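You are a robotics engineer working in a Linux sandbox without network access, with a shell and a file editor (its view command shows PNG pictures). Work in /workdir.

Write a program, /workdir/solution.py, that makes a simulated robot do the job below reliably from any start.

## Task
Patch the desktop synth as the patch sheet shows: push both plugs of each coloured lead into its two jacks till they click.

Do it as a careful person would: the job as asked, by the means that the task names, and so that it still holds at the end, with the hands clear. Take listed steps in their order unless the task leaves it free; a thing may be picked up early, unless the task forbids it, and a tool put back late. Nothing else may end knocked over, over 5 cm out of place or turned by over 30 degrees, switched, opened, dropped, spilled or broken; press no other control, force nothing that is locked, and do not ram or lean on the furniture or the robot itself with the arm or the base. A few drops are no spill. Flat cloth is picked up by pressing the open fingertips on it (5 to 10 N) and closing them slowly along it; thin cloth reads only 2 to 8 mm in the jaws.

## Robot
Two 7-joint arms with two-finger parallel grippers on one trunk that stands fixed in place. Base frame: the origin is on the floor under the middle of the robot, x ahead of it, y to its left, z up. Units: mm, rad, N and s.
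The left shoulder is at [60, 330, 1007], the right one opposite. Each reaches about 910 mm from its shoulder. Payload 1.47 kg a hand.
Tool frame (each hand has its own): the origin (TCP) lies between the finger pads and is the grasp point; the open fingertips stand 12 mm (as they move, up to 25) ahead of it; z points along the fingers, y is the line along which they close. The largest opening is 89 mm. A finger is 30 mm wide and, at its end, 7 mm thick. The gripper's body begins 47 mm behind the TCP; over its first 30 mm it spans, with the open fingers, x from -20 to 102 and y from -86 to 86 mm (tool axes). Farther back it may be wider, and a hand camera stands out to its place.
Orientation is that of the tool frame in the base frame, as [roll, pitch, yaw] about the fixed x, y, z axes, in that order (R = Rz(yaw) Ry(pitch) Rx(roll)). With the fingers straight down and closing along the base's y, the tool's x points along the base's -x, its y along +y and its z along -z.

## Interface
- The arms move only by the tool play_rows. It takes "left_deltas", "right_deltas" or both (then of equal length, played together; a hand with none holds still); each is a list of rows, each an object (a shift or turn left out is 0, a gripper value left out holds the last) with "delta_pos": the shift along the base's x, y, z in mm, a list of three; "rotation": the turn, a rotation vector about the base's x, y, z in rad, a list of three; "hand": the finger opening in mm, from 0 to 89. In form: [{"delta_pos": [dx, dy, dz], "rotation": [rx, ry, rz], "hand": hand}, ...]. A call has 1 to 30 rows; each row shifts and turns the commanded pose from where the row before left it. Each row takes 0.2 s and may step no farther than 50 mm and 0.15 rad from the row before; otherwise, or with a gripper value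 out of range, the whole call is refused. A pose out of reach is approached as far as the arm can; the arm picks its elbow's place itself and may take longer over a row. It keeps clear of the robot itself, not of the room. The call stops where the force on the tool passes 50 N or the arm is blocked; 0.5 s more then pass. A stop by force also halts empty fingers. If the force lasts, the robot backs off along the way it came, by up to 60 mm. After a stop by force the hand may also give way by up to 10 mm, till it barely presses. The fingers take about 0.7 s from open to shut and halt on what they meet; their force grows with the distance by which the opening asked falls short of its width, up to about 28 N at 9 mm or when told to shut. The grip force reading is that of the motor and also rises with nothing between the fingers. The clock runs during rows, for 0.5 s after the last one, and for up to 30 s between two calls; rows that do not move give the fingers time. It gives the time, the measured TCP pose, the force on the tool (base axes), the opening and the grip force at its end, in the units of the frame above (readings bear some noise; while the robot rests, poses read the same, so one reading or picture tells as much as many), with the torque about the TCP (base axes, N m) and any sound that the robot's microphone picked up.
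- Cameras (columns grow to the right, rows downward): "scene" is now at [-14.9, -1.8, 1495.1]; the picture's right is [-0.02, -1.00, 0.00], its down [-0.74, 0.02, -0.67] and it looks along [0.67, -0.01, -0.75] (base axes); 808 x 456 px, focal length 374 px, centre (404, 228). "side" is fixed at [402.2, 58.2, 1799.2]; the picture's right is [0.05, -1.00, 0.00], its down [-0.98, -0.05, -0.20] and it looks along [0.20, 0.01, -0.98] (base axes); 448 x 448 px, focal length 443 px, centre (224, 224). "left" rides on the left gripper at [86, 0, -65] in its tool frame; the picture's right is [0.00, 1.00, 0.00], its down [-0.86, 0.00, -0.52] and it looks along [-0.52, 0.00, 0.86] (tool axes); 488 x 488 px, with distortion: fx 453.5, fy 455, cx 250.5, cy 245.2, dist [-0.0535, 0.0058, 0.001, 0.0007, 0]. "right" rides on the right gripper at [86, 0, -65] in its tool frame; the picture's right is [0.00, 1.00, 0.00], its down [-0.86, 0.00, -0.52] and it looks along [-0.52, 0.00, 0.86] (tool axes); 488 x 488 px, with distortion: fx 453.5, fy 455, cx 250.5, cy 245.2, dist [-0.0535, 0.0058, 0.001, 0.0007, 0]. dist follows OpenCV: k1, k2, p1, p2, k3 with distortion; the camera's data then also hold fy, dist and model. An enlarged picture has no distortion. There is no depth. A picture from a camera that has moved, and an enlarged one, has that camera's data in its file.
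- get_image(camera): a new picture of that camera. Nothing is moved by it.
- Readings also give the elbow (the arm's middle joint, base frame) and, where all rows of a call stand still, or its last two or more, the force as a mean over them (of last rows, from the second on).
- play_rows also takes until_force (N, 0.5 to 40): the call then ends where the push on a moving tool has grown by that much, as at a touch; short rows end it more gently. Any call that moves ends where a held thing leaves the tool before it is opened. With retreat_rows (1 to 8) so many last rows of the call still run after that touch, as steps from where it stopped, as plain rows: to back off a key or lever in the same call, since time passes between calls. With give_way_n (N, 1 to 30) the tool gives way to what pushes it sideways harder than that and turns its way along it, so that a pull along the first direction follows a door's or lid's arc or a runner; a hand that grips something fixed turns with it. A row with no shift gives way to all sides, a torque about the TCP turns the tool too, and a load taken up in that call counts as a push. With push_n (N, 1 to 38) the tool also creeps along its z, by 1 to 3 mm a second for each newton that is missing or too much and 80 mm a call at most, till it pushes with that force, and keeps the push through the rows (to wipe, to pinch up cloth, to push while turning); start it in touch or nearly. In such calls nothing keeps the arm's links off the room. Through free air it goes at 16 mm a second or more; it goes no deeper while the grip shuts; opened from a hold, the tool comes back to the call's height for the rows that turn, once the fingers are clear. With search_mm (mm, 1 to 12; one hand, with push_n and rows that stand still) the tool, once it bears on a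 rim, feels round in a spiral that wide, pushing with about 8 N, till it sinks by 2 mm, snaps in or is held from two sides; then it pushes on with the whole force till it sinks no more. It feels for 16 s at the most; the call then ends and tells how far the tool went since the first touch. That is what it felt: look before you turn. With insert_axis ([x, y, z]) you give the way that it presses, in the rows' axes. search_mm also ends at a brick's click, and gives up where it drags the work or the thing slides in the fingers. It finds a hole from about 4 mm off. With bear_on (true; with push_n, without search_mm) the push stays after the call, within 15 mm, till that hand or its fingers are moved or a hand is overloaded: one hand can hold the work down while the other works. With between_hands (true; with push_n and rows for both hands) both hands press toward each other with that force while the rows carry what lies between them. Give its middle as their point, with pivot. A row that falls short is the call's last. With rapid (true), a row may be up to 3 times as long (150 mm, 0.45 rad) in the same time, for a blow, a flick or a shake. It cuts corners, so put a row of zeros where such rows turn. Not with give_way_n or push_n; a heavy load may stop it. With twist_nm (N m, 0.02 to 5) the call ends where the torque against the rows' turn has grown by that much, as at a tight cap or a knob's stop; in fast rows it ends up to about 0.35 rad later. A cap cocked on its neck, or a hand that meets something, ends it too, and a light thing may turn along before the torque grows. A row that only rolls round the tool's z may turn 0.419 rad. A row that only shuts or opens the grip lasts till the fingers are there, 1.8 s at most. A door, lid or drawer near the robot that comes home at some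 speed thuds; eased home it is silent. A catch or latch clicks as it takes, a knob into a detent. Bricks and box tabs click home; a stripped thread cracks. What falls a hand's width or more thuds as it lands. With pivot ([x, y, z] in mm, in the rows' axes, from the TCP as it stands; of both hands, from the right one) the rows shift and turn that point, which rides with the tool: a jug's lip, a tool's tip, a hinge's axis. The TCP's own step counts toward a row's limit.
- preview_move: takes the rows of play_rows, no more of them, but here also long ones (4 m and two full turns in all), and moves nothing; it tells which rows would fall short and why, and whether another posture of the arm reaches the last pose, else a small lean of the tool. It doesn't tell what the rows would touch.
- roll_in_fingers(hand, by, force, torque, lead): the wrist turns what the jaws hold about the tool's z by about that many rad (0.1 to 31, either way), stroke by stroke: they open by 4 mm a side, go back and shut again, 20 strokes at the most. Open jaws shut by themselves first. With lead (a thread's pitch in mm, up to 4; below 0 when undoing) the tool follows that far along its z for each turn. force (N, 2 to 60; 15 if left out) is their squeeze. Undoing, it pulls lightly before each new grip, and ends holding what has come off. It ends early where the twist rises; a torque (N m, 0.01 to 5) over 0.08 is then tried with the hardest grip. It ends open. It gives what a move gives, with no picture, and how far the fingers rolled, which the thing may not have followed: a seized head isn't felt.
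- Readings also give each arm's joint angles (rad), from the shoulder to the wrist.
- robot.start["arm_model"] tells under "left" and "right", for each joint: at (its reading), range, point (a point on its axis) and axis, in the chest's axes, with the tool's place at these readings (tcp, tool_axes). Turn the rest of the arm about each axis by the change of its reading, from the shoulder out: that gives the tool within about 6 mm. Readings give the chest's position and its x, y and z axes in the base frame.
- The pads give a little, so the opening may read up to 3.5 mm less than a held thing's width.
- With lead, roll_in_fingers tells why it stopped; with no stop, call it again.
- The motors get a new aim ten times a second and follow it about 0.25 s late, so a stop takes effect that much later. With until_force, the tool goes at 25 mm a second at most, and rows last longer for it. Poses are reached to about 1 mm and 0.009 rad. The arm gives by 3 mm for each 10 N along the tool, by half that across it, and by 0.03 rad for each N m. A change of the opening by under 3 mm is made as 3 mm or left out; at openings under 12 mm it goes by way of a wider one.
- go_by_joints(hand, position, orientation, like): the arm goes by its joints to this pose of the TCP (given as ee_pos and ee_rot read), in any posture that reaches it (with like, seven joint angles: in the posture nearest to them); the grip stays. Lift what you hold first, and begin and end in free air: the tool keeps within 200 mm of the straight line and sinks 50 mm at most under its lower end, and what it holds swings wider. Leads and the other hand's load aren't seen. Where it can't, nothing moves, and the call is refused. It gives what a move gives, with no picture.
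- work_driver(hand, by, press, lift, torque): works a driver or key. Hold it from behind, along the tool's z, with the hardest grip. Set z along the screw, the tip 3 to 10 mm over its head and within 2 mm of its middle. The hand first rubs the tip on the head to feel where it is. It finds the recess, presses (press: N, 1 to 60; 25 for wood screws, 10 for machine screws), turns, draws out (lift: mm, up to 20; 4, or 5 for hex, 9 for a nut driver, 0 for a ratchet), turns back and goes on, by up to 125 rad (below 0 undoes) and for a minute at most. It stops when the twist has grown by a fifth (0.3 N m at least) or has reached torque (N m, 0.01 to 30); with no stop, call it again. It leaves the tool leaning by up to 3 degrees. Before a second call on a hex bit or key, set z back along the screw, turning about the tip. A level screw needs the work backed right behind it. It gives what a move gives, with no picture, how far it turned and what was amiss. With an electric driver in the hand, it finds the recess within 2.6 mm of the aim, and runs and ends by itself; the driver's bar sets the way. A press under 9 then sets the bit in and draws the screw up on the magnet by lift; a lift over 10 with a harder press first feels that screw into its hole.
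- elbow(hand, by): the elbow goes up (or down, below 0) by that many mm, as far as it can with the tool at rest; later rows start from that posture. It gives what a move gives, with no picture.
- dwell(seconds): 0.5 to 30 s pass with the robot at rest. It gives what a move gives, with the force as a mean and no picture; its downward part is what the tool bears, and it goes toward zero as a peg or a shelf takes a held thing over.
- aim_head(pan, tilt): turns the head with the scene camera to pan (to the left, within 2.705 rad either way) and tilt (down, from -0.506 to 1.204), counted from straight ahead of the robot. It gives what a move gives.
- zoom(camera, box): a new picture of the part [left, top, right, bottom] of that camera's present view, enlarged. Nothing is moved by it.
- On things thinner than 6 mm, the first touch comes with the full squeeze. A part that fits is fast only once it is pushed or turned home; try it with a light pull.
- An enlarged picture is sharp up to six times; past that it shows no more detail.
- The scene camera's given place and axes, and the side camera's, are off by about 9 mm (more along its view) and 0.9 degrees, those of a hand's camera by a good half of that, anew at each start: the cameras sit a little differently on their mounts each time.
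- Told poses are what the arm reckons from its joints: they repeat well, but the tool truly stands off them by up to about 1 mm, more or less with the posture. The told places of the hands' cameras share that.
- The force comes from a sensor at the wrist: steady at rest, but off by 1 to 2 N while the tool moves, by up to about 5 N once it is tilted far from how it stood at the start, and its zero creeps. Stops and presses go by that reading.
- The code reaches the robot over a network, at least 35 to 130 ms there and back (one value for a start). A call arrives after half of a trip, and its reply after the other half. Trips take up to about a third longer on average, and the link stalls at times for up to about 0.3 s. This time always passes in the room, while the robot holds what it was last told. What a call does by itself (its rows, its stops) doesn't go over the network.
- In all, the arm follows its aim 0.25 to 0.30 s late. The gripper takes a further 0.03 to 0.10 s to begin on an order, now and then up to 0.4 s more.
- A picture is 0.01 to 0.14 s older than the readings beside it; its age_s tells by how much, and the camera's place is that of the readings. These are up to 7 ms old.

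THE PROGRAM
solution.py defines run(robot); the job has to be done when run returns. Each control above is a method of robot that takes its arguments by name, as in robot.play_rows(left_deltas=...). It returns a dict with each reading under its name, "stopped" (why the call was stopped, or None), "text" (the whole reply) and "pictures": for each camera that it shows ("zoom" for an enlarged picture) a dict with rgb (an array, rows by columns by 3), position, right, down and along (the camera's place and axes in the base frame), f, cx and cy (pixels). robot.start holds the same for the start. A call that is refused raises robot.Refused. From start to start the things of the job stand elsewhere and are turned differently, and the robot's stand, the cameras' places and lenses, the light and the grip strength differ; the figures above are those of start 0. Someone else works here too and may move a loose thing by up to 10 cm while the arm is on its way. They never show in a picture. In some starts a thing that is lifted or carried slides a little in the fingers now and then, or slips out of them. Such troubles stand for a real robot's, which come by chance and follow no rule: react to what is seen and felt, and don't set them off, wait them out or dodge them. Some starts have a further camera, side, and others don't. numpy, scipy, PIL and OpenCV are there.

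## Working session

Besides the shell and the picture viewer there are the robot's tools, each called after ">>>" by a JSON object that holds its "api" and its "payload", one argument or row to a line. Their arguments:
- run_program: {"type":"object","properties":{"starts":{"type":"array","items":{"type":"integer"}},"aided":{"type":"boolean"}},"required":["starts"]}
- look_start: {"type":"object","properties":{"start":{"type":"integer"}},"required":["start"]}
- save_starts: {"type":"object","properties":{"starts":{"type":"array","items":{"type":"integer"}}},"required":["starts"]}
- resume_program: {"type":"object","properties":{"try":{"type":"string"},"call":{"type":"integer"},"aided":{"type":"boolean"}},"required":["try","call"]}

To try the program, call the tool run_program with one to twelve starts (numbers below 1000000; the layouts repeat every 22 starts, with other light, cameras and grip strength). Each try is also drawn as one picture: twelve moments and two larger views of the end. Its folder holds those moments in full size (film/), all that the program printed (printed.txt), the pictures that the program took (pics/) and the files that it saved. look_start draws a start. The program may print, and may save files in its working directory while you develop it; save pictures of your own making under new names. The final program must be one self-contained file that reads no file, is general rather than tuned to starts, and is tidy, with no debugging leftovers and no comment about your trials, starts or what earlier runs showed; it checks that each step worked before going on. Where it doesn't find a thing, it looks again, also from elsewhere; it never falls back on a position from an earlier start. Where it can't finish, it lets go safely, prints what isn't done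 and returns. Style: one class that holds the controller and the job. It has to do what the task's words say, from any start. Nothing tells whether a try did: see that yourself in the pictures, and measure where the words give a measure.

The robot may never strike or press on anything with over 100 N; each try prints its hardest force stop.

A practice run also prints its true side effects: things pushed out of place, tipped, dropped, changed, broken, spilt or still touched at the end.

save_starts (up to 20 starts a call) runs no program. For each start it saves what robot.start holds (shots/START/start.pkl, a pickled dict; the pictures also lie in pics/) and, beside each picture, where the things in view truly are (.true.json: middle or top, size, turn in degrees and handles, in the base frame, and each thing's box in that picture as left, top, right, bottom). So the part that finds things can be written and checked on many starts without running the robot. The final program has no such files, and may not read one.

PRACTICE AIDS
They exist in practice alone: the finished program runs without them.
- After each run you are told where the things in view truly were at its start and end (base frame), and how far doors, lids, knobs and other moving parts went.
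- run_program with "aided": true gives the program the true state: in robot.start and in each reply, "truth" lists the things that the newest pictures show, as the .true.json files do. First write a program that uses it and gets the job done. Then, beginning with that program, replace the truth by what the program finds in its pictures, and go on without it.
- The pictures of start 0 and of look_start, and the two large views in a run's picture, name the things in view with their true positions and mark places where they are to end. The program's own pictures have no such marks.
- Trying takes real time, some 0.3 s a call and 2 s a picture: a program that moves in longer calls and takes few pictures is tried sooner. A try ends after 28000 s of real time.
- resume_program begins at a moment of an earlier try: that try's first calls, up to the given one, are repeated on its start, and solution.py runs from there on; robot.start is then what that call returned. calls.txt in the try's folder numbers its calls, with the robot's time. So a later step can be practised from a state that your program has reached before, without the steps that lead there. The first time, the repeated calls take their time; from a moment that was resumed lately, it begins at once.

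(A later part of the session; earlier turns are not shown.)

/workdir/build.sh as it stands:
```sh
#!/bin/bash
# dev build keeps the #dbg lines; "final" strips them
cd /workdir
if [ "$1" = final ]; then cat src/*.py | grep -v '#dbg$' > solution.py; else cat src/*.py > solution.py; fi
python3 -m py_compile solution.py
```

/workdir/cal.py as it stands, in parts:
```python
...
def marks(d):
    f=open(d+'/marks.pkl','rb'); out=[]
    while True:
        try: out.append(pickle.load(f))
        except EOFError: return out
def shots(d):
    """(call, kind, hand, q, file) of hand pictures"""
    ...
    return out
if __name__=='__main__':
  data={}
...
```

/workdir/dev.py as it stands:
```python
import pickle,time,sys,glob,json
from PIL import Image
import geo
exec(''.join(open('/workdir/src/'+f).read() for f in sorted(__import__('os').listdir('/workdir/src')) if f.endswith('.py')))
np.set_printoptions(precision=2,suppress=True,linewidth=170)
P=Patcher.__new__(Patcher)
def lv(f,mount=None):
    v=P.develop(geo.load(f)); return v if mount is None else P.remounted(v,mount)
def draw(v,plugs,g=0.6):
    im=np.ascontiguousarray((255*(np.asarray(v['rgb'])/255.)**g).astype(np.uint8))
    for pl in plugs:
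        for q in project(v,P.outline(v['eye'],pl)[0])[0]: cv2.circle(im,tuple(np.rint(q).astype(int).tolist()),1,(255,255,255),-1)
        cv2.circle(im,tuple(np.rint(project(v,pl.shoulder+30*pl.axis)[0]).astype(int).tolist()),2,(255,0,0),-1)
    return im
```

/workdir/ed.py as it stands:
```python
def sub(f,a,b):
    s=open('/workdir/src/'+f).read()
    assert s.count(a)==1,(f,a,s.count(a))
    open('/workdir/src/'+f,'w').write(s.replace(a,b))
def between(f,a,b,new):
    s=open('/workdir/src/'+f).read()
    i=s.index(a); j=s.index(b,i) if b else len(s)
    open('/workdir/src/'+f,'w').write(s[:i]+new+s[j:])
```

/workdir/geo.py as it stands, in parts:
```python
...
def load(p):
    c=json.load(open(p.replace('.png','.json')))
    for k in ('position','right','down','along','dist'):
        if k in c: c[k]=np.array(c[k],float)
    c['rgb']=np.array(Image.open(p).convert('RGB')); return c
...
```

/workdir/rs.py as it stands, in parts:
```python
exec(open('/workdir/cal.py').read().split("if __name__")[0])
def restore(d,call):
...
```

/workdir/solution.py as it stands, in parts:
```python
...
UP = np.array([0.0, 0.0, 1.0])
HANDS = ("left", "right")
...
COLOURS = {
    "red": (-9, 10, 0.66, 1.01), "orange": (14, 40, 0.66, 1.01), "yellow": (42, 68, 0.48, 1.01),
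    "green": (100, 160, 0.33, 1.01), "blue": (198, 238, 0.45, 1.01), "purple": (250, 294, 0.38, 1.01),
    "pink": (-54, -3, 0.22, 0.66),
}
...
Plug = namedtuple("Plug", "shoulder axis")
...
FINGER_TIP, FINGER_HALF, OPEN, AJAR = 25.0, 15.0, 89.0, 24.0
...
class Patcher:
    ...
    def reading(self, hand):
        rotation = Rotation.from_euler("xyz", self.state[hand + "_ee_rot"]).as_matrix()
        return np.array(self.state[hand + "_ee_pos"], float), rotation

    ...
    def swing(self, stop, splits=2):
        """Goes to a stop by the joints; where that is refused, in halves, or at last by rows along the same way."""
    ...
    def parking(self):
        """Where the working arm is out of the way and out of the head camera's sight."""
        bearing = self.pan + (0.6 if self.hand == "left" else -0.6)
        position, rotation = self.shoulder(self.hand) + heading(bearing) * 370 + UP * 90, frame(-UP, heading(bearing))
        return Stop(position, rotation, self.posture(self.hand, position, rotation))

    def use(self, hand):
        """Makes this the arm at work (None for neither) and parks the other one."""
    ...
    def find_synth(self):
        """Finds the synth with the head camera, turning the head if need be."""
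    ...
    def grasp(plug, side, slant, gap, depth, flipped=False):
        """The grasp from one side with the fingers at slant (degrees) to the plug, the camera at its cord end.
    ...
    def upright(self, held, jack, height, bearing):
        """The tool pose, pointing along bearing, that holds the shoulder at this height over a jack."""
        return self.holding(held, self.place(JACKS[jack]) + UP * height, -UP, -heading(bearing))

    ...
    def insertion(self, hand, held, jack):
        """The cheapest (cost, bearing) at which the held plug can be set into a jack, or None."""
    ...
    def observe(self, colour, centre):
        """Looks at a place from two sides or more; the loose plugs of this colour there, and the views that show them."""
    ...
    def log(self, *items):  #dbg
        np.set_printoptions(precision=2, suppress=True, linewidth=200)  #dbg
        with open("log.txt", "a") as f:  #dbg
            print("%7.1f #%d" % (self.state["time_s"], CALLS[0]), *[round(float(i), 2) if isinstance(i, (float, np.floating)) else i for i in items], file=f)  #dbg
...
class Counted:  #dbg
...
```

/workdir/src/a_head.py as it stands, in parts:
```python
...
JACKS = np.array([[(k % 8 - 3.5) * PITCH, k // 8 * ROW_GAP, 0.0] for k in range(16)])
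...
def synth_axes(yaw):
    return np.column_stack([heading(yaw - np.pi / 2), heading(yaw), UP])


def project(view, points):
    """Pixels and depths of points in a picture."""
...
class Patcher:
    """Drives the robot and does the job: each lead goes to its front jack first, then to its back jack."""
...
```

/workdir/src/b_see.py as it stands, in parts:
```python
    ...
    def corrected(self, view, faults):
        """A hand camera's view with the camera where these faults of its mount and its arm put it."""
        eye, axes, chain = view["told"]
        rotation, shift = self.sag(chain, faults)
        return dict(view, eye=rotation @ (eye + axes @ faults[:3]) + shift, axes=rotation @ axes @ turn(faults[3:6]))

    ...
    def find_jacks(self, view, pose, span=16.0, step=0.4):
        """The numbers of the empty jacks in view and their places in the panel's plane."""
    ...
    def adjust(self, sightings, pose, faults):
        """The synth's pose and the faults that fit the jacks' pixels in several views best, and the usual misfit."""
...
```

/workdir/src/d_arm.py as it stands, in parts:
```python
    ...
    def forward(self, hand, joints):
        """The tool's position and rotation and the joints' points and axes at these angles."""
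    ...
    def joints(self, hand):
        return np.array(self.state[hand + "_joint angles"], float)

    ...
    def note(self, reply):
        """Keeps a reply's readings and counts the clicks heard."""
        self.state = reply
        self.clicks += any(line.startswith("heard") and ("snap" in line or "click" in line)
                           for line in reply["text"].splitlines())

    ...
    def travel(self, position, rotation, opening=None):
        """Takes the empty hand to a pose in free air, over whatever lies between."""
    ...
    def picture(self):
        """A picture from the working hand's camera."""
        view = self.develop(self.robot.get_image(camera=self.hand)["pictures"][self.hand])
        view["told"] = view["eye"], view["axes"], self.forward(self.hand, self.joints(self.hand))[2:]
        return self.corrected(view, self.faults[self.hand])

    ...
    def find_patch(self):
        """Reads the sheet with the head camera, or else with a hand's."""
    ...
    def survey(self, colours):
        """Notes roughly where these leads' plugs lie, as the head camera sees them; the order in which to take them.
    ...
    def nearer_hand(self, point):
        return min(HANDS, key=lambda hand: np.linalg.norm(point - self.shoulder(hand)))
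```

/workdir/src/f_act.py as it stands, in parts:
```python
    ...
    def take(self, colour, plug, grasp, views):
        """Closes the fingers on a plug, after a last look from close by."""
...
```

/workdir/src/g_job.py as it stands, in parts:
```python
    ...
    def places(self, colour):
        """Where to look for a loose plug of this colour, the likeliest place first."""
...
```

```bash
cd /workdir && cat > /tmp/c4.py <<'EOF'
exec(open('/workdir/cal.py').read().split("if __name__")[0])
data=pickle.load(open('/workdir/cal.pkl','rb'))
val={}
for s in (2,3,4,5,7,8,9,14):
    d=f'/workdir/runs/021_start{s}'; mk=marks(d); sh=shots(d)
    for n,kind,h,q,f in sh:
        if kind not in('hover','follow'): continue
        m=[x for x in mk if x[0]<=n][-1][2]
        if h not in m['synth_by_hand']: continue
        ss,pose,mount=data[s,h]
        if np.abs((m['synth_by_hand'][h]-pose)*[1,1,1,150]).max()>0.01: continue
        p=Patcher.__new__(Patcher); p.__dict__.update(m); p.state={'chest position':[0,0,1007.1]}
        v=lv(f); v['told']=(v['eye'],v['axes'],p.forward(h,q)[2:])
        vm=P.corrected(v,np.append(mount,np.zeros(5))); nums,places=p.find_jacks(vm,pose,span=4.0)
        k=[i for i,j in enumerate(nums) if j not in m['seated']]
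        if len(k)>=2: val.setdefault((s,h),[]).append((kind,{x:vm[x] for x in('told','f','fy','cx','cy','dist')},np.take(nums,k),project(vm,places[k])[0]))
pickle.dump(val,open('/workdir/cal_val.pkl','wb'))
EOF
python3 /tmp/c4.py; cat > /tmp/c5.py <<'EOF'
exec(open('/workdir/cal.py').read().split("if __name__")[0])
data=pickle.load(open('/workdir/cal.pkl','rb')); val=pickle.load(open('/workdir/cal_val.pkl','rb'))
for key,(ss,pose,mount) in data.items():
    S=[(dict(v,told=(v['eye'],v['axes'],(pts,ax))),nums,pix) for v,nums,pix,pts,ax,q in ss if len(nums)>=3]
    row=[]
    for sj in (1e-6,0.001,0.0017,0.0025,0.004):
        FAULT_SIZES=np.repeat([3.0,0.008,sj],[3,3,5])
        po,fa,mis=P.adjust(S,pose,np.zeros(11)); j=po[:3]+JACKS@synth_axes(po[3]).T
        e={'hover':[],'follow':[]}
        for kind,v,n,pix in val.get(key,[]):
            c=P.corrected(v,fa); pr,dep=project(c,j[n]); e[kind].append(np.linalg.norm(np.median(pr-pix,0))*dep.mean()/454)
        row.append('%.2f/%.2f z%.1f'%(np.mean(e['hover'] or [0]),np.mean(e['follow'] or [0]),po[2]))
    print(key,len(e['hover']),len(e['follow']),' | '.join(row))
EOF
python3 /tmp/c5.py
```

```text
(2, 'left') 4 8 0.37/0.27 z789.4 | 0.52/0.28 z788.5 | 0.59/0.28 z788.2 | 0.62/0.28 z788.1 | 0.64/0.28 z788.0
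(2, 'right') 3 5 0.56/0.32 z787.5 | 0.41/0.34 z787.6 | 0.45/0.35 z787.5 | 0.47/0.36 z787.4 | 0.48/0.36 z787.2
(3, 'left') 4 8 0.21/0.68 z789.2 | 0.51/0.68 z788.1 | 0.57/0.67 z787.9 | 0.60/0.66 z787.8 | 0.63/0.66 z787.7
(3, 'right') 2 5 0.18/0.23 z788.6 | 0.32/0.21 z788.9 | 0.49/0.22 z789.1 | 0.58/0.22 z789.2 | 0.64/0.22 z789.2
(4, 'left') 6 6 0.43/0.24 z789.5 | 0.47/0.25 z788.6 | 0.46/0.25 z788.5 | 0.46/0.25 z788.4 | 0.46/0.25 z788.4
(4, 'right') 1 5 1.14/0.41 z792.9 | 0.58/0.35 z790.2 | 0.60/0.33 z790.0 | 0.64/0.31 z789.8 | 0.68/0.30 z789.6
(5, 'left') 3 9 0.28/0.46 z789.7 | 0.31/0.38 z788.9 | 0.36/0.38 z788.7 | 0.38/0.38 z788.5 | 0.39/0.38 z788.4
(5, 'right') 4 7 0.16/0.66 z789.2 | 0.65/0.77 z790.2 | 0.81/0.73 z790.3 | 0.90/0.70 z790.3 | 0.96/0.67 z790.2
(7, 'left') 2 2 0.23/0.13 z789.4 | 0.32/0.14 z790.4 | 0.39/0.14 z790.5 | 0.41/0.14 z790.6 | 0.43/0.14 z790.6
(7, 'right') 6 15 0.89/0.16 z788.5 | 0.60/0.17 z789.0 | 0.56/0.18 z788.4 | 0.54/0.19 z788.0 | 0.53/0.20 z787.7
(8, 'left') 3 9 1.22/0.29 z791.0 | 0.81/0.42 z787.1 | 1.27/0.48 z785.7 | 1.54/0.52 z784.9 | 1.78/0.55 z784.3
(8, 'right') 5 15 0.37/0.27 z788.0 | 0.37/0.28 z788.1 | 0.41/0.29 z788.0 | 0.43/0.29 z787.9 | 0.45/0.29 z787.9
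(9, 'left') 9 29 0.56/0.20 z788.8 | 0.87/0.19 z788.6 | 1.01/0.19 z788.4 | 1.07/0.19 z788.2 | 1.12/0.19 z788.2
(9, 'right') 0 0 0.00/0.00 z787.0 | 0.00/0.00 z787.5 | 0.00/0.00 z786.9 | 0.00/0.00 z786.5 | 0.00/0.00 z786.2
(14, 'left') 4 9 0.75/0.27 z789.3 | 0.47/0.24 z788.9 | 0.43/0.24 z788.9 | 0.41/0.23 z788.9 | 0.41/0.23 z788.9
(14, 'right') 3 8 0.72/0.28 z791.2 | 0.79/0.21 z790.7 | 0.97/0.20 z790.5 | 1.10/0.19 z790.3 | 1.19/0.19 z790.1
```

```bash
cd /workdir && ls runs/021_start8; sed -n 1,12p runs/021_start8/calls.txt | cut -c1-250; python3 - <<'EOF'
exec(open('/workdir/cal.py').read().split("if __name__")[0])
d='runs/021_start8'
for n,kind,h,q,f in shots(d):
    if kind=='jacks':
        j=json.load(open(f[:-4]+'.json')); print(n,h,j.get('age_s'),j['position'],list(j.keys()) if n<12 else '')
EOF
grep -n "jacks" -B1 runs/021_start8/log.txt | grep joints | cut -c1-150
```

```text
calls.txt
film
film.png
log.txt
marks.pkl
pics
printed.txt
solution.py
1 3.5 s go_by_joints
2 7.1 s go_by_joints
3 7.1 s get_image
4 7.6 s get_image
5 7.7 s zoom
6 8.3 s get_image
7 8.5 s zoom
8 12.0 s go_by_joints
9 12.0 s get_image
10 13.9 s go_by_joints
11 14.0 s get_image
12 16.6 s go_by_joints
9 right 0.046 [528.9, -134.9, 1159.2] ['position', 'right', 'down', 'along', 'f', 'cx', 'cy', 'fy', 'dist', 'model', 'age_s']
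11 right 0.042 [591.4, -108.8, 1042.0] ['position', 'right', 'down', 'along', 'f', 'cx', 'cy', 'fy', 'dist', 'model', 'age_s']
13 right 0.04 [701.0, -86.3, 991.3] 
16 right 0.041 [582.3, -69.9, 963.1] 
18 right 0.033 [570.2, -173.0, 967.0] 
20 right 0.028 [629.5, -82.1, 1002.5] 
153 left 0.045 [541.1, 14.2, 1169.1] 
155 left 0.034 [599.1, -26.3, 1051.6] 
157 left 0.022 [622.0, -73.2, 1004.5] 
159 left 0.05 [582.5, 27.2, 969.0] 
161 left 0.053 [583.2, -79.0, 969.9] 
164 left 0.036 [678.7, -41.0, 988.0] 
5-   12.0 #8    . r 0 joints off [-0.49 -0.16 -0.51] F [-0.2, 0.5, 0.5] q [ 0.38 -0.31  0.02  2.62  0.03 -0.15 -0.02]  []
7-   13.9 #10    . r 0 joints off [ 0.39  0.33 -0.07] F [-0.4, 0.8, 0.4] q [ 0.43  0.14 -0.04  2.48 -0.02 -0.37  0.02]  []
9-   16.6 #12    . r 0 joints off [0.46 0.08 0.94] F [-0.2, 0.5, 0.4] q [-0.02  0.55  0.27  1.74  1.01  0.72 -1.52]  []
14-   22.1 #17    . r 0 joints off [ 0.59 -0.95 -0.12] F [-0.3, 0.6, 0.5] q [ 0.29  0.48  0.    2.56 -0.01 -0.97 -0.  ]  []
16-   25.1 #19    . r 0 joints off [ 0.49 -0.42  0.8 ] F [-0.3, 0.4, -0.3] q [ 0.8   0.34 -0.24  2.   -1.13  0.74  1.63]  []
193-  244.7 #152    . l 0 joints off [ 0.1  -0.   -0.25] F [0.0, 0.5, 0.5] q [ 0.58 -0.09  0.01  2.38  0.05 -0.13 -0.05]  []
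195-  246.5 #154    . l 0 joints off [ 0.42  0.1  -0.31] F [-0.3, 0.7, 0.5] q [ 0.58  0.31  0.01  2.2   0.05 -0.26 -0.04]  []
197-  249.2 #156    . l 0 joints off [-0.14  0.1   0.49] F [-0.3, 0.7, 0.5] q [ 1.    0.56 -0.28  1.71 -0.99  0.72  1.48]  []
199-  252.0 #158    . l 0 joints off [-0.13 -0.15 -0.14] F [-0.2, 0.5, 0.6] q [ 0.52  0.59  0.    2.3  -0.01 -0.83  0.  ]  []
201-  253.2 #160    . l 0 joints off [ 0.45 -0.19 -0.58] F [-0.8, 0.1, 0.9] q [ 0.65  0.69  0.01  2.06  0.   -0.7  -0.  ]  []
```

```bash
cd /workdir && cat mkexp.py; cat > /tmp/expA.py <<'EOF'

def run(robot):
    robot = Counted(robot)
    p = Patcher(robot)
    for p.hand in HANDS:
        p.swing(p.parking())
    p.hand = None
    p.find_synth()
    import time
    plain = p.picture
    def twice():
        a = plain()
        t0 = p.state["time_s"]
        before = p.reading(p.hand)[0]
        out = []
        for k in range(2):
            p.state = robot.dwell(seconds=0.5)
            b = plain()
            na, pa = p.find_jacks(a, p.synth); nb, pb = p.find_jacks(b, p.synth)
            both = [k for k in na if k in nb]
            d = np.median([pb[nb.index(k)] - pa[na.index(k)] for k in both], 0) if both else None
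            out += [d, b["eye"] - a["eye"], p.reading(p.hand)[0] - before]
        p.log("settle", *out)
        return b
    p.picture = twice
    for h in ("left", "right"):
        p.use(h)
    p.use(None)
EOF
cat src/*.py /tmp/expA.py > solution.py; python3 -m py_compile solution.py
```

```text
"""mkexp.py EXPFILE : solution.py = dev build + experiment (which defines run); arm model embedded as MODEL"""
import sys,pickle,subprocess,json
import numpy as np
subprocess.run(['./build.sh'])
st=pickle.load(open('shots/0/start.pkl','rb'))
def plain(o):
    if isinstance(o,dict): return {k:plain(v) for k,v in o.items()}
    if isinstance(o,(list,tuple,np.ndarray)): return [plain(v) for v in o]
    return float(o) if isinstance(o,(np.floating,np.integer)) else o
n=sys.argv[2] if len(sys.argv)>2 else '0'
st=pickle.load(open(f'shots/{n}/start.pkl','rb'))
open('solution.py','a').write('\nMODEL=%r\nPAN=%r\n'%(plain(st['arm_model']),plain(st['head pan, tilt']))+open(sys.argv[1]).read())
subprocess.run(['python3','-m','py_compile','solution.py'])
```

>>> {"api": "run_program", "payload": {
  "starts": [8]
}}

```text
start 8: the program ran to its end; ended at 108 s after 110 calls; force stops 0; side effects: none; picture: runs/022_start8/film.png
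truly, at the start (base frame, mm): red patch lead middle [738.0, -330.0, 733.0]; red patch plug middle [650.0, -308.0, 737.0], turned -51.0 degrees; red patch plug middle [650.0, -352.0, 737.0], turned 73.0 degrees; orange patch lead middle [690.0, 245.0, 733.0]; orange patch plug middle [608.0, 287.0, 737.0], turned -75.0 degrees; orange patch plug middle [599.0, 244.0, 737.0], turned 13.0 degrees; yellow patch lead middle [510.0, -343.0, 733.0]; yellow patch plug middle [568.0, -272.0, 737.0], turned -176.0 degrees; yellow patch plug middle [528.0, -254.0, 737.0], turned -90.0 degrees; green patch lead middle [531.0, 191.0, 733.0]; green patch plug middle [506.0, 104.0, 737.0], turned 14.0 degrees; green patch plug middle [550.0, 103.0, 737.0], turned 162.0 degrees; blue patch lead middle [794.0, 170.0, 733.0]; blue patch plug middle [711.0, 207.0, 737.0], turned -83.0 degrees; blue patch plug middle [704.0, 163.0, 737.0], turned 63.0 degrees; purple patch lead middle [573.0, -182.0, 733.0]
truly, at the end (base frame, mm): red patch lead middle [738.0, -330.0, 733.0]; red patch plug middle [650.0, -308.0, 737.0], turned -51.0 degrees; red patch plug middle [650.0, -352.0, 737.0], turned 73.0 degrees; orange patch lead middle [690.0, 245.0, 733.0]; orange patch plug middle [608.0, 287.0, 737.0], turned -75.0 degrees; orange patch plug middle [599.0, 244.0, 737.0], turned 13.0 degrees; yellow patch lead middle [510.0, -343.0, 733.0]; yellow patch plug middle [568.0, -272.0, 737.0], turned -176.0 degrees; yellow patch plug middle [528.0, -254.0, 737.0], turned -90.0 degrees; green patch lead middle [531.0, 191.0, 733.0]; green patch plug middle [506.0, 104.0, 737.0], turned 14.0 degrees; green patch plug middle [550.0, 103.0, 737.0], turned 162.0 degrees; blue patch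 lead middle [794.0, 170.0, 733.0]; blue patch plug middle [711.0, 207.0, 737.0], turned -83.0 degrees; blue patch plug middle [704.0, 163.0, 737.0], turned 63.0 degrees; purple patch lead middle [573.0, -182.0, 733.0]
```

```bash
cd /workdir && ./build.sh; grep "settle\|jacks" runs/022_start8/log.txt | cut -c1-200
```

```text
   13.3 #11 settle [-0.09 -0.22  0.  ] [0.1 0.2 0.2] [0.2 0.5 0. ] [-0.11 -0.17  0.  ] [0.1 0.2 0.1] [0.2 0.5 0. ]
   13.3 #11 jacks 16 [659.77 -76.38 788.    -0.07] [0. 0. 0. 0. 0. 0. 0. 0. 0. 0. 0.] inf
   17.5 #17 settle [-0.    0.07  0.  ] [-0.1  0.5  0.4] [-0.2  0.3  0.4] [0.   0.06 0.  ] [-0.1  0.5  0.4] [-0.2  0.3  0.3]
   17.5 #17 jacks 15 [655.82 -83.33 789.99  -0.06] [-0.1  -0.6  -0.17 -0.32  1.5  -1.6  -0.07  0.88 -0.3   0.21  0.11] 0.03
   22.7 #23 settle [ 0.01 -0.08  0.  ] [-0.1 -0.2 -0.4] [-0.3  0.1 -0.3] [-0.03 -0.1   0.  ] [-0.1 -0.2 -0.4] [-0.3  0.  -0.3]
   22.7 #23 jacks 10 [654.87 -84.18 789.26  -0.06] [ 0.22 -0.44  0.01 -0.42  1.5  -1.57  0.04  1.04 -0.49  0.28  0.14] 0.03
   28.0 #29 settle [0.02 0.08 0.  ] [-0.1 -0.2 -0.1] [ 0.  -0.2 -0.1] [0.06 0.04 0.  ] [-0.1 -0.2 -0. ] [ 0.  -0.2 -0.1]
   28.0 #29 jacks 13 [655.45 -84.05 791.54  -0.06] [ 0.03 -1.02 -1.1  -0.1   1.44 -1.54  0.66  1.24 -0.18  0.78  0.21] 0.04
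   31.8 #35 settle [0.51 0.77 0.  ] [-0.1  0.2 -0.2] [-0.8 -0.8  0. ] [0.48 0.83 0.  ] [-0.1  0.2 -0.2] [-0.8 -0.8  0.1]
   31.8 #35 jacks 10 [653.26 -84.94 790.18  -0.07] [ 0.15 -0.6  -0.96  0.03  1.58 -0.95  0.52  1.93  0.24  0.8   0.39] 0.05
   38.7 #42 settle [-0.01  0.    0.  ] [0.  0.  0.2] [0.  0.  0.4] [-0.01  0.02  0.  ] [0.  0.  0.2] [0.  0.  0.3]
   38.7 #42 jacks 7 [653.71 -85.7  789.62  -0.07] [ 0.23 -0.56 -0.65 -0.17  1.7  -0.9   0.98  1.8  -0.64  0.52  0.21] 0.06
   44.8 #49 settle [0.07 0.28 0.  ] [0.3  0.11 0.11] [0.2 0.  0.1] [0.12 0.2  0.  ] [0.3 0.1 0.2] [0.2 0.  0.2]
   44.8 #49 jacks 13 [653.26 -84.47 789.27  -0.07] [ 0.21 -0.29 -0.62  0.04  1.71 -1.02  0.24  1.37  0.53  0.49 -0.  ] 0.07
   51.4 #56 settle [0.32 0.31 0.  ] [ 0.1  0.1 -0.4] [-0.3 -0.3 -0.7] [0.39 0.31 0.  ] [ 0.1  0.1 -0.3] [-0.3 -0.3 -0.6]
   51.4 #56 jacks 13 [652.97 -84.59 789.41  -0.07] [ 0.21 -0.23 -0.62  0.09  1.7  -1.07 -0.01  1.5   0.72  0.5   0.04] 0.06
   63.4 #64 settle [-0.07 -0.05  0.  ] [ 0.   0.  -0.1] [ 0.  -0.2 -0.2] [-0.04 -0.05  0.  ] [ 0.   0.  -0.1] [ 0.  -0.2 -0.2]
   63.4 #64 jacks 14 [660.74 -69.98 773.41  -0.07] [0. 0. 0. 0. 0. 0. 0. 0. 0. 0. 0.] inf
   68.7 #70 settle [0. 0. 0.] [0.  0.1 0.1] [0.  0.1 0. ] [0.01 0.01 0.  ] [0.  0.1 0.1] [0.  0.1 0. ]
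   68.7 #70 jacks 11 [658.06 -75.48 779.25  -0.06] [ 0.22 -0.07 -0.83 -0.96  0.83  0.16 -1.05  0.45 -0.38 -0.72  0.12] 0.05
   74.8 #76 settle [-0.01 -0.03  0.  ] [-0.  -0.2  0.1] [ 0.1 -0.2  0.2] [-0.02 -0.03  0.  ] [-0.  -0.2  0.1] [ 0.1 -0.2  0.1]
   74.8 #76 jacks 7 [655.63 -80.73 781.67  -0.06] [ 1.93  1.16 -2.24 -0.71  0.71 -0.46 -0.32  1.11 -0.55 -0.63 -0.51] 0.05
   81.7 #83 settle [-0.02  0.01  0.  ] [-0.  -0.   0.3] [0.  0.  0.3] [-0.01 -0.06  0.  ] [-0.  -0.1  0.3] [0.  0.  0.2]
   81.7 #83 jacks 10 [655.61 -81.16 787.86  -0.07] [ 1.2   0.3  -4.7  -0.22  1.14  0.64  0.28  0.01  0.03 -0.66 -0.32] 0.04
   85.7 #89 settle [-0.06  0.03  0.  ] [-0.09  0.69 -0.1 ] [ 0.   0.7 -0.2] [-0.06  0.    0.  ] [-0.09  0.69 -0.1 ] [ 0.   0.7 -0.2]
   85.7 #89 jacks 10 [656.59 -80.64 788.98  -0.07] [ 1.21  0.09 -4.7  -0.27  1.1   0.41  0.09  0.07 -0.4  -0.6  -0.33] 0.05
   91.2 #95 settle [0.07 0.06 0.  ] [-0.28  0.5  -0.79] [-0.6  0.9 -0.3] [0.06 0.11 0.  ] [-0.28  0.6  -0.69] [-0.5  0.9 -0.3]
   91.2 #95 jacks 10 [656.72 -80.64 788.92  -0.07] [ 1.27  0.08 -4.68 -0.27  1.06  0.45  0.17  0.04 -0.54 -0.72 -0.22] 0.05
   96.8 #101 settle [-0.1   0.07  0.  ] [-0.1  0.5 -0.1] [ 0.   0.4 -0.1] [-0.06  0.08  0.  ] [-0.1  0.5 -0. ] [ 0.   0.4 -0.1]
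   96.8 #101 jacks 14 [656.09 -80.38 788.39  -0.07] [ 1.28  0.15 -4.66 -0.21  1.01  0.43  0.22  0.28 -0.2  -0.7  -0.28] 0.06
  103.6 #108 settle [ 0.05 -0.01  0.  ] [ 0.1 -0.  -0.3] [ 0.1 -0.1 -0.4] [ 0.04 -0.02  0.  ] [ 0.1 -0.  -0.3] [ 0.1 -0.1 -0.3]
  103.6 #108 jacks 11 [656.23 -80.93 788.84  -0.07] [ 1.25  0.19 -4.7  -0.14  1.08  0.44 -0.2  -0.04  0.05 -0.68 -0.26] 0.07
```

```bash
cd /workdir && python3 - <<'EOF'
from ed import *
sub('d_arm.py','''        """A picture from the working hand's camera."""
''','''        """A picture from the working hand's camera, once the arm has come to rest."""
        self.note(self.robot.dwell(seconds=0.5))
''')
EOF
cat > /tmp/expB.py <<'EOF'

def run(robot):
    import pickle
    robot = Counted(robot)
    p = Patcher(robot)
    for p.hand in HANDS:
        p.swing(p.parking())
    p.hand = None
    p.find_synth()
    p.find_patch()
    rec = []
    plain = p.picture
    tag = ["cal"]
    def keep():
        v = plain()
        rec.append((tag[0], p.hand, p.joints(p.hand), {k: v[k] for k in ("told", "f", "fy", "cx", "cy", "dist", "rgb")}))
        return v
    p.picture = keep
    for h in ("left", "right"):
        tag[0] = "cal"
        try:
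            p.use(h)
        except Setback as e:
            p.log("SETBACK", e); continue
        tag[0] = "hover"
        for jack, slant in ((0, 72), (3, 65), (7, 72), (9, 57), (14, 57)):
            held = p.grasp(Plug(np.zeros(3), np.array([1.0, 0, 0])), UP, slant, 4, 6.7).held
            ins = p.insertion(h, held, jack)
            if ins:
                try:
                    p.travel(*p.upright(held, jack, 55, ins[1]), opening=OPEN)
                    p.picture()
                except Setback as e:
                    p.log("SETBACK", e)
    p.use(None)
    order = p.survey(list(COLOURS))
    places = {c: p.places(c)[0] for c in order}
    for c in sorted(order, key=lambda c: p.nearer_hand(places[c])):
        tag[0] = c
        p.use(p.nearer_hand(places[c]))
        p.observe(c, places[c])
    p.use(None)
    pickle.dump((rec, p.synth_by_hand, p.faults, places, p.models), open("rec.pkl", "wb"))
EOF
cat src/*.py /tmp/expB.py > solution.py; python3 -m py_compile solution.py
```

```text
(no output)
```

>>> {"api": "run_program", "payload": {
  "starts": [2,3,4,5,7,8,9,14],
  "aided": true
}}

```text
start 2: the program ran to its end; ended at 195 s after 147 calls; force stops 0; side effects: none; picture: runs/023_start2/film.png
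truly, at the start (base frame, mm): red patch lead middle [767.0, -250.0, 733.0]; red patch plug middle [686.0, -209.0, 737.0], turned -55.0 degrees; red patch plug middle [677.0, -252.0, 737.0], turned 58.0 degrees; orange patch lead middle [674.0, 370.0, 733.0]; orange patch plug middle [586.0, 394.0, 737.0], turned -63.0 degrees; orange patch plug middle [585.0, 350.0, 737.0], turned 24.0 degrees; yellow patch lead middle [542.0, -207.0, 733.0]; yellow patch plug middle [577.0, -123.0, 737.0], turned -157.0 degrees; yellow patch plug middle [534.0, -117.0, 737.0], turned -124.0 degrees; green patch lead middle [558.0, 274.0, 733.0]; green patch plug middle [523.0, 190.0, 737.0], turned 8.0 degrees; green patch plug middle [567.0, 184.0, 737.0], turned 156.0 degrees; blue patch lead middle [710.0, 263.0, 733.0]; blue patch plug middle [626.0, 295.0, 737.0], turned -80.0 degrees; blue patch plug middle [621.0, 252.0, 737.0], turned 66.0 degrees; purple patch lead middle [551.0, -44.0, 733.0]
truly, at the end (base frame, mm): red patch lead middle [767.0, -250.0, 733.0]; red patch plug middle [686.0, -209.0, 737.0], turned -55.0 degrees; red patch plug middle [677.0, -252.0, 737.0], turned 58.0 degrees; orange patch lead middle [674.0, 370.0, 733.0]; orange patch plug middle [586.0, 394.0, 737.0], turned -63.0 degrees; orange patch plug middle [585.0, 350.0, 737.0], turned 24.0 degrees; yellow patch lead middle [542.0, -207.0, 733.0]; yellow patch plug middle [577.0, -123.0, 737.0], turned -157.0 degrees; yellow patch plug middle [534.0, -117.0, 737.0], turned -124.0 degrees; green patch lead middle [558.0, 274.0, 733.0]; green patch plug middle [523.0, 190.0, 737.0], turned 8.0 degrees; green patch plug middle [567.0, 184.0, 737.0], turned 156.0 degrees; blue patch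 lead middle [710.0, 263.0, 733.0]; blue patch plug middle [626.0, 295.0, 737.0], turned -80.0 degrees; blue patch plug middle [621.0, 252.0, 737.0], turned 66.0 degrees; purple patch lead middle [551.0, -44.0, 733.0]

start 3: the program ran to its end; ended at 215 s after 147 calls; force stops 0; side effects: none; picture: runs/023_start3/film.png
truly, at the start (base frame, mm): red patch lead middle [716.0, -234.0, 733.0]; red patch plug middle [628.0, -213.0, 737.0], turned -69.0 degrees; red patch plug middle [628.0, -256.0, 737.0], turned -63.0 degrees; orange patch lead middle [750.0, 321.0, 735.0]; orange patch plug middle [679.0, 377.0, 737.0], turned 64.0 degrees; orange patch plug middle [661.0, 337.0, 737.0], turned 83.0 degrees; yellow patch lead middle [577.0, -244.0, 733.0]; yellow patch plug middle [593.0, -153.0, 737.0], turned -162.0 degrees; yellow patch plug middle [550.0, -161.0, 737.0], turned -113.0 degrees; green patch lead middle [517.0, 302.0, 733.0]; green patch plug middle [536.0, 213.0, 737.0], turned 42.0 degrees; green patch plug middle [575.0, 233.0, 737.0], turned -169.0 degrees; blue patch lead middle [738.0, 272.0, 736.0]; blue patch plug middle [650.0, 293.0, 737.0], turned 90.0 degrees; blue patch plug middle [650.0, 249.0, 737.0], turned 91.0 degrees; purple patch lead middle [539.0, -11.0, 733.0]
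truly, at the end (base frame, mm): red patch lead middle [716.0, -234.0, 733.0]; red patch plug middle [628.0, -213.0, 737.0], turned -69.0 degrees; red patch plug middle [628.0, -256.0, 737.0], turned -63.0 degrees; orange patch lead middle [750.0, 321.0, 735.0]; orange patch plug middle [679.0, 377.0, 737.0], turned 64.0 degrees; orange patch plug middle [661.0, 337.0, 737.0], turned 83.0 degrees; yellow patch lead middle [577.0, -244.0, 733.0]; yellow patch plug middle [593.0, -153.0, 737.0], turned -162.0 degrees; yellow patch plug middle [550.0, -161.0, 737.0], turned -113.0 degrees; green patch lead middle [517.0, 302.0, 733.0]; green patch plug middle [536.0, 213.0, 737.0], turned 42.0 degrees; green patch plug middle [575.0, 233.0, 737.0], turned -169.0 degrees; blue patch lead middle [738.0, 272.0, 736.0]; blue patch plug middle [650.0, 293.0, 737.0], turned 90.0 degrees; blue patch plug middle [650.0, 249.0, 737.0], turned 91.0 degrees; purple patch lead middle [539.0, -11.0, 733.0]

start 4: the program ran to its end; ended at 210 s after 146 calls; force stops 0; side effects: none; picture: runs/023_start4/film.png
truly, at the start (base frame, mm): red patch lead middle [730.0, -240.0, 733.0]; red patch plug middle [646.0, -204.0, 737.0], turned -52.0 degrees; red patch plug middle [639.0, -248.0, 737.0], turned 61.0 degrees; orange patch lead middle [699.0, 384.0, 733.0]; orange patch plug middle [608.0, 381.0, 737.0], turned -45.0 degrees; orange patch plug middle [620.0, 339.0, 737.0], turned 41.0 degrees; yellow patch lead middle [498.0, -245.0, 733.0]; yellow patch plug middle [565.0, -184.0, 737.0], turned 149.0 degrees; yellow patch plug middle [529.0, -159.0, 737.0], turned 148.0 degrees; green patch lead middle [573.0, 247.0, 733.0]; green patch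 plug middle [530.0, 167.0, 737.0], turned 2.0 degrees; green patch plug middle [573.0, 156.0, 737.0], turned 150.0 degrees; blue patch lead middle [795.0, 313.0, 733.0]; blue patch plug middle [707.0, 296.0, 737.0], turned -48.0 degrees; blue patch plug middle [725.0, 256.0, 737.0], turned 98.0 degrees; purple patch lead middle [525.0, -76.0, 733.0]
truly, at the end (base frame, mm): red patch lead middle [730.0, -240.0, 733.0]; red patch plug middle [646.0, -204.0, 737.0], turned -52.0 degrees; red patch plug middle [639.0, -248.0, 737.0], turned 61.0 degrees; orange patch lead middle [699.0, 384.0, 733.0]; orange patch plug middle [608.0, 381.0, 737.0], turned -45.0 degrees; orange patch plug middle [620.0, 339.0, 737.0], turned 41.0 degrees; yellow patch lead middle [498.0, -245.0, 733.0]; yellow patch plug middle [565.0, -184.0, 737.0], turned 149.0 degrees; yellow patch plug middle [529.0, -159.0, 737.0], turned 148.0 degrees; green patch lead middle [573.0, 247.0, 733.0]; green patch plug middle [530.0, 167.0, 737.0], turned 2.0 degrees; green patch plug middle [573.0, 156.0, 737.0], turned 150.0 degrees; blue patch lead middle [795.0, 313.0, 733.0]; blue patch plug middle [707.0, 296.0, 737.0], turned -48.0 degrees; blue patch plug middle [725.0, 256.0, 737.0], turned 98.0 degrees; purple patch lead middle [525.0, -76.0, 733.0]

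start 5: the program ran to its end; ended at 208 s after 146 calls; force stops 0; side effects: none; picture: runs/023_start5/film.png
truly, at the start (base frame, mm): red patch lead middle [769.0, -238.0, 733.0]; red patch plug middle [683.0, -208.0, 737.0], turned -48.0 degrees; red patch plug middle [679.0, -251.0, 737.0], turned 65.0 degrees; orange patch lead middle [646.0, 381.0, 733.0]; orange patch plug middle [557.0, 395.0, 737.0], turned -57.0 degrees; orange patch plug middle [560.0, 352.0, 737.0], turned 30.0 degrees; yellow patch lead middle [537.0, -229.0, 733.0]; yellow patch plug middle [556.0, -140.0, 737.0], turned -150.0 degrees; yellow patch plug middle [512.0, -141.0, 737.0], turned -63.0 degrees; green patch lead middle [524.0, 247.0, 733.0]; green patch plug middle [524.0, 156.0, 737.0], turned 30.0 degrees; green patch plug middle [567.0, 167.0, 737.0], turned 179.0 degrees; blue patch lead middle [712.0, 273.0, 733.0]; blue patch plug middle [629.0, 311.0, 737.0], turned -83.0 degrees; blue patch plug middle [622.0, 267.0, 737.0], turned 63.0 degrees; purple patch lead middle [573.0, -39.0, 733.0]
truly, at the end (base frame, mm): red patch lead middle [769.0, -238.0, 733.0]; red patch plug middle [683.0, -208.0, 737.0], turned -48.0 degrees; red patch plug middle [679.0, -251.0, 737.0], turned 65.0 degrees; orange patch lead middle [646.0, 381.0, 733.0]; orange patch plug middle [557.0, 395.0, 737.0], turned -57.0 degrees; orange patch plug middle [560.0, 352.0, 737.0], turned 30.0 degrees; yellow patch lead middle [537.0, -229.0, 733.0]; yellow patch plug middle [556.0, -140.0, 737.0], turned -150.0 degrees; yellow patch plug middle [512.0, -141.0, 737.0], turned -63.0 degrees; green patch lead middle [524.0, 247.0, 733.0]; green patch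 plug middle [524.0, 156.0, 737.0], turned 30.0 degrees; green patch plug middle [567.0, 167.0, 737.0], turned 179.0 degrees; blue patch lead middle [712.0, 273.0, 733.0]; blue patch plug middle [629.0, 311.0, 737.0], turned -83.0 degrees; blue patch plug middle [622.0, 267.0, 737.0], turned 63.0 degrees; purple patch lead middle [573.0, -39.0, 733.0]

start 7: the program ran to its end; ended at 220 s after 149 calls; force stops 0; side effects: none; picture: runs/023_start7/film.png
truly, at the start (base frame, mm): red patch lead middle [723.0, -394.0, 733.0]; red patch plug middle [639.0, -360.0, 737.0], turned -51.0 degrees; red patch plug middle [633.0, -403.0, 737.0], turned 63.0 degrees; orange patch lead middle [688.0, 246.0, 733.0]; orange patch plug middle [599.0, 227.0, 737.0], turned -35.0 degrees; orange patch plug middle [619.0, 188.0, 737.0], turned 52.0 degrees; yellow patch lead middle [571.0, -389.0, 733.0]; yellow patch plug middle [569.0, -298.0, 737.0], turned -136.0 degrees; yellow patch plug middle [526.0, -310.0, 737.0], turned -48.0 degrees; green patch lead middle [526.0, 107.0, 733.0]; green patch plug middle [521.0, 17.0, 737.0], turned 27.0 degrees; green patch plug middle [564.0, 25.0, 737.0], turned 175.0 degrees; blue patch lead middle [756.0, 118.0, 733.0]; blue patch plug middle [669.0, 142.0, 737.0], turned -74.0 degrees; blue patch plug middle [668.0, 98.0, 737.0], turned 72.0 degrees; purple patch lead middle [556.0, -181.0, 733.0]
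truly, at the end (base frame, mm): red patch lead middle [723.0, -394.0, 733.0]; red patch plug middle [639.0, -360.0, 737.0], turned -51.0 degrees; red patch plug middle [633.0, -403.0, 737.0], turned 63.0 degrees; orange patch lead middle [688.0, 246.0, 733.0]; orange patch plug middle [599.0, 227.0, 737.0], turned -35.0 degrees; orange patch plug middle [619.0, 188.0, 737.0], turned 52.0 degrees; yellow patch lead middle [571.0, -389.0, 733.0]; yellow patch plug middle [569.0, -298.0, 737.0], turned -136.0 degrees; yellow patch plug middle [526.0, -310.0, 737.0], turned -48.0 degrees; green patch lead middle [526.0, 107.0, 733.0]; green patch plug middle [521.0, 17.0, 737.0], turned 27.0 degrees; green patch plug middle [564.0, 25.0, 737.0], turned 175.0 degrees; blue patch lead middle [756.0, 118.0, 733.0]; blue patch plug middle [669.0, 142.0, 737.0], turned -74.0 degrees; blue patch plug middle [668.0, 98.0, 737.0], turned 72.0 degrees; purple patch lead middle [556.0, -181.0, 733.0]

start 8: the program ran to its end; ended at 209 s after 147 calls; force stops 0; side effects: none; picture: runs/023_start8/film.png
truly, at the start (base frame, mm): red patch lead middle [738.0, -330.0, 733.0]; red patch plug middle [650.0, -308.0, 737.0], turned -51.0 degrees; red patch plug middle [650.0, -352.0, 737.0], turned 73.0 degrees; orange patch lead middle [690.0, 245.0, 733.0]; orange patch plug middle [608.0, 287.0, 737.0], turned -75.0 degrees; orange patch plug middle [599.0, 244.0, 737.0], turned 13.0 degrees; yellow patch lead middle [510.0, -343.0, 733.0]; yellow patch plug middle [568.0, -272.0, 737.0], turned -176.0 degrees; yellow patch plug middle [528.0, -254.0, 737.0], turned -90.0 degrees; green patch lead middle [531.0, 191.0, 733.0]; green patch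 plug middle [506.0, 104.0, 737.0], turned 14.0 degrees; green patch plug middle [550.0, 103.0, 737.0], turned 162.0 degrees; blue patch lead middle [794.0, 170.0, 733.0]; blue patch plug middle [711.0, 207.0, 737.0], turned -83.0 degrees; blue patch plug middle [704.0, 163.0, 737.0], turned 63.0 degrees; purple patch lead middle [573.0, -182.0, 733.0]
truly, at the end (base frame, mm): red patch lead middle [738.0, -330.0, 733.0]; red patch plug middle [650.0, -308.0, 737.0], turned -51.0 degrees; red patch plug middle [650.0, -352.0, 737.0], turned 73.0 degrees; orange patch lead middle [690.0, 245.0, 733.0]; orange patch plug middle [608.0, 287.0, 737.0], turned -75.0 degrees; orange patch plug middle [599.0, 244.0, 737.0], turned 13.0 degrees; yellow patch lead middle [510.0, -343.0, 733.0]; yellow patch plug middle [568.0, -272.0, 737.0], turned -176.0 degrees; yellow patch plug middle [528.0, -254.0, 737.0], turned -90.0 degrees; green patch lead middle [531.0, 191.0, 733.0]; green patch plug middle [506.0, 104.0, 737.0], turned 14.0 degrees; green patch plug middle [550.0, 103.0, 737.0], turned 162.0 degrees; blue patch lead middle [794.0, 170.0, 733.0]; blue patch plug middle [711.0, 207.0, 737.0], turned -83.0 degrees; blue patch plug middle [704.0, 163.0, 737.0], turned 63.0 degrees; purple patch lead middle [573.0, -182.0, 733.0]

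start 9: the program ran to its end; ended at 200 s after 154 calls; force stops 0; side effects: none; picture: runs/023_start9/film.png
truly, at the start (base frame, mm): red patch lead middle [825.0, 279.0, 733.0]; red patch plug middle [748.0, 231.0, 737.0], turned 3.0 degrees; red patch plug middle [779.0, 200.0, 737.0], turned 117.0 degrees; orange patch lead middle [389.0, 717.0, 733.0]; orange patch plug middle [315.0, 660.0, 737.0], turned -30.0 degrees; orange patch plug middle [356.0, 634.0, 737.0], turned 131.0 degrees; yellow patch lead middle [634.0, 118.0, 733.0]; yellow patch plug middle [585.0, 195.0, 737.0], turned -105.0 degrees; yellow patch plug middle [555.0, 163.0, 737.0], turned -18.0 degrees; green patch lead middle [293.0, 505.0, 733.0]; green patch plug middle [323.0, 419.0, 737.0], turned 49.0 degrees; green patch plug middle [360.0, 443.0, 737.0], turned -162.0 degrees; blue patch lead middle [463.0, 673.0, 733.0]; blue patch plug middle [407.0, 605.0, 737.0], turned 144.0 degrees; blue patch plug middle [436.0, 586.0, 737.0], turned -12.0 degrees; purple patch lead middle [516.0, 253.0, 733.0]
truly, at the end (base frame, mm): red patch lead middle [825.0, 279.0, 733.0]; red patch plug middle [748.0, 231.0, 737.0], turned 3.0 degrees; red patch plug middle [779.0, 200.0, 737.0], turned 117.0 degrees; orange patch lead middle [389.0, 717.0, 733.0]; orange patch plug middle [315.0, 660.0, 737.0], turned -30.0 degrees; orange patch plug middle [356.0, 634.0, 737.0], turned 131.0 degrees; yellow patch lead middle [634.0, 118.0, 733.0]; yellow patch plug middle [585.0, 195.0, 737.0], turned -105.0 degrees; yellow patch plug middle [555.0, 163.0, 737.0], turned -18.0 degrees; green patch lead middle [293.0, 505.0, 733.0]; green patch plug middle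 [323.0, 419.0, 737.0], turned 49.0 degrees; green patch plug middle [360.0, 443.0, 737.0], turned -162.0 degrees; blue patch lead middle [463.0, 673.0, 733.0]; blue patch plug middle [407.0, 605.0, 737.0], turned 144.0 degrees; blue patch plug middle [436.0, 586.0, 737.0], turned -12.0 degrees; purple patch lead middle [516.0, 253.0, 733.0]

start 14: the program ran to its end; ended at 203 s after 146 calls; force stops 0; side effects: none; picture: runs/023_start14/film.png
truly, at the start (base frame, mm): red patch lead middle [738.0, -230.0, 733.0]; red patch plug middle [650.0, -208.0, 737.0], turned -51.0 degrees; red patch plug middle [650.0, -252.0, 737.0], turned 73.0 degrees; orange patch lead middle [799.0, 336.0, 733.0]; orange patch plug middle [733.0, 395.0, 737.0], turned 31.0 degrees; orange patch plug middle [704.0, 351.0, 737.0], turned 53.0 degrees; yellow patch lead middle [511.0, -205.0, 733.0]; yellow patch plug middle [569.0, -134.0, 737.0], turned -177.0 degrees; yellow patch plug middle [529.0, -116.0, 737.0], turned -90.0 degrees; green patch lead middle [537.0, 267.0, 733.0]; green patch plug middle [520.0, 178.0, 737.0], turned 19.0 degrees; green patch plug middle [564.0, 181.0, 737.0], turned 168.0 degrees; blue patch lead middle [815.0, 296.0, 739.0]; blue patch plug middle [734.0, 264.0, 737.0], turned -68.0 degrees; blue patch plug middle [758.0, 236.0, 738.0], turned -57.0 degrees; purple patch lead middle [574.0, -44.0, 733.0]
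truly, at the end (base frame, mm): red patch lead middle [738.0, -230.0, 733.0]; red patch plug middle [650.0, -208.0, 737.0], turned -51.0 degrees; red patch plug middle [650.0, -252.0, 737.0], turned 73.0 degrees; orange patch lead middle [799.0, 336.0, 733.0]; orange patch plug middle [733.0, 395.0, 737.0], turned 31.0 degrees; orange patch plug middle [704.0, 351.0, 737.0], turned 53.0 degrees; yellow patch lead middle [511.0, -205.0, 733.0]; yellow patch plug middle [569.0, -134.0, 737.0], turned -177.0 degrees; yellow patch plug middle [529.0, -116.0, 737.0], turned -90.0 degrees; green patch lead middle [537.0, 267.0, 733.0]; green patch plug middle [520.0, 178.0, 737.0], turned 19.0 degrees; green patch plug middle [564.0, 181.0, 737.0], turned 168.0 degrees; blue patch lead middle [815.0, 296.0, 739.0]; blue patch plug middle [734.0, 264.0, 737.0], turned -68.0 degrees; blue patch plug middle [758.0, 236.0, 738.0], turned -57.0 degrees; purple patch lead middle [574.0, -44.0, 733.0]
```

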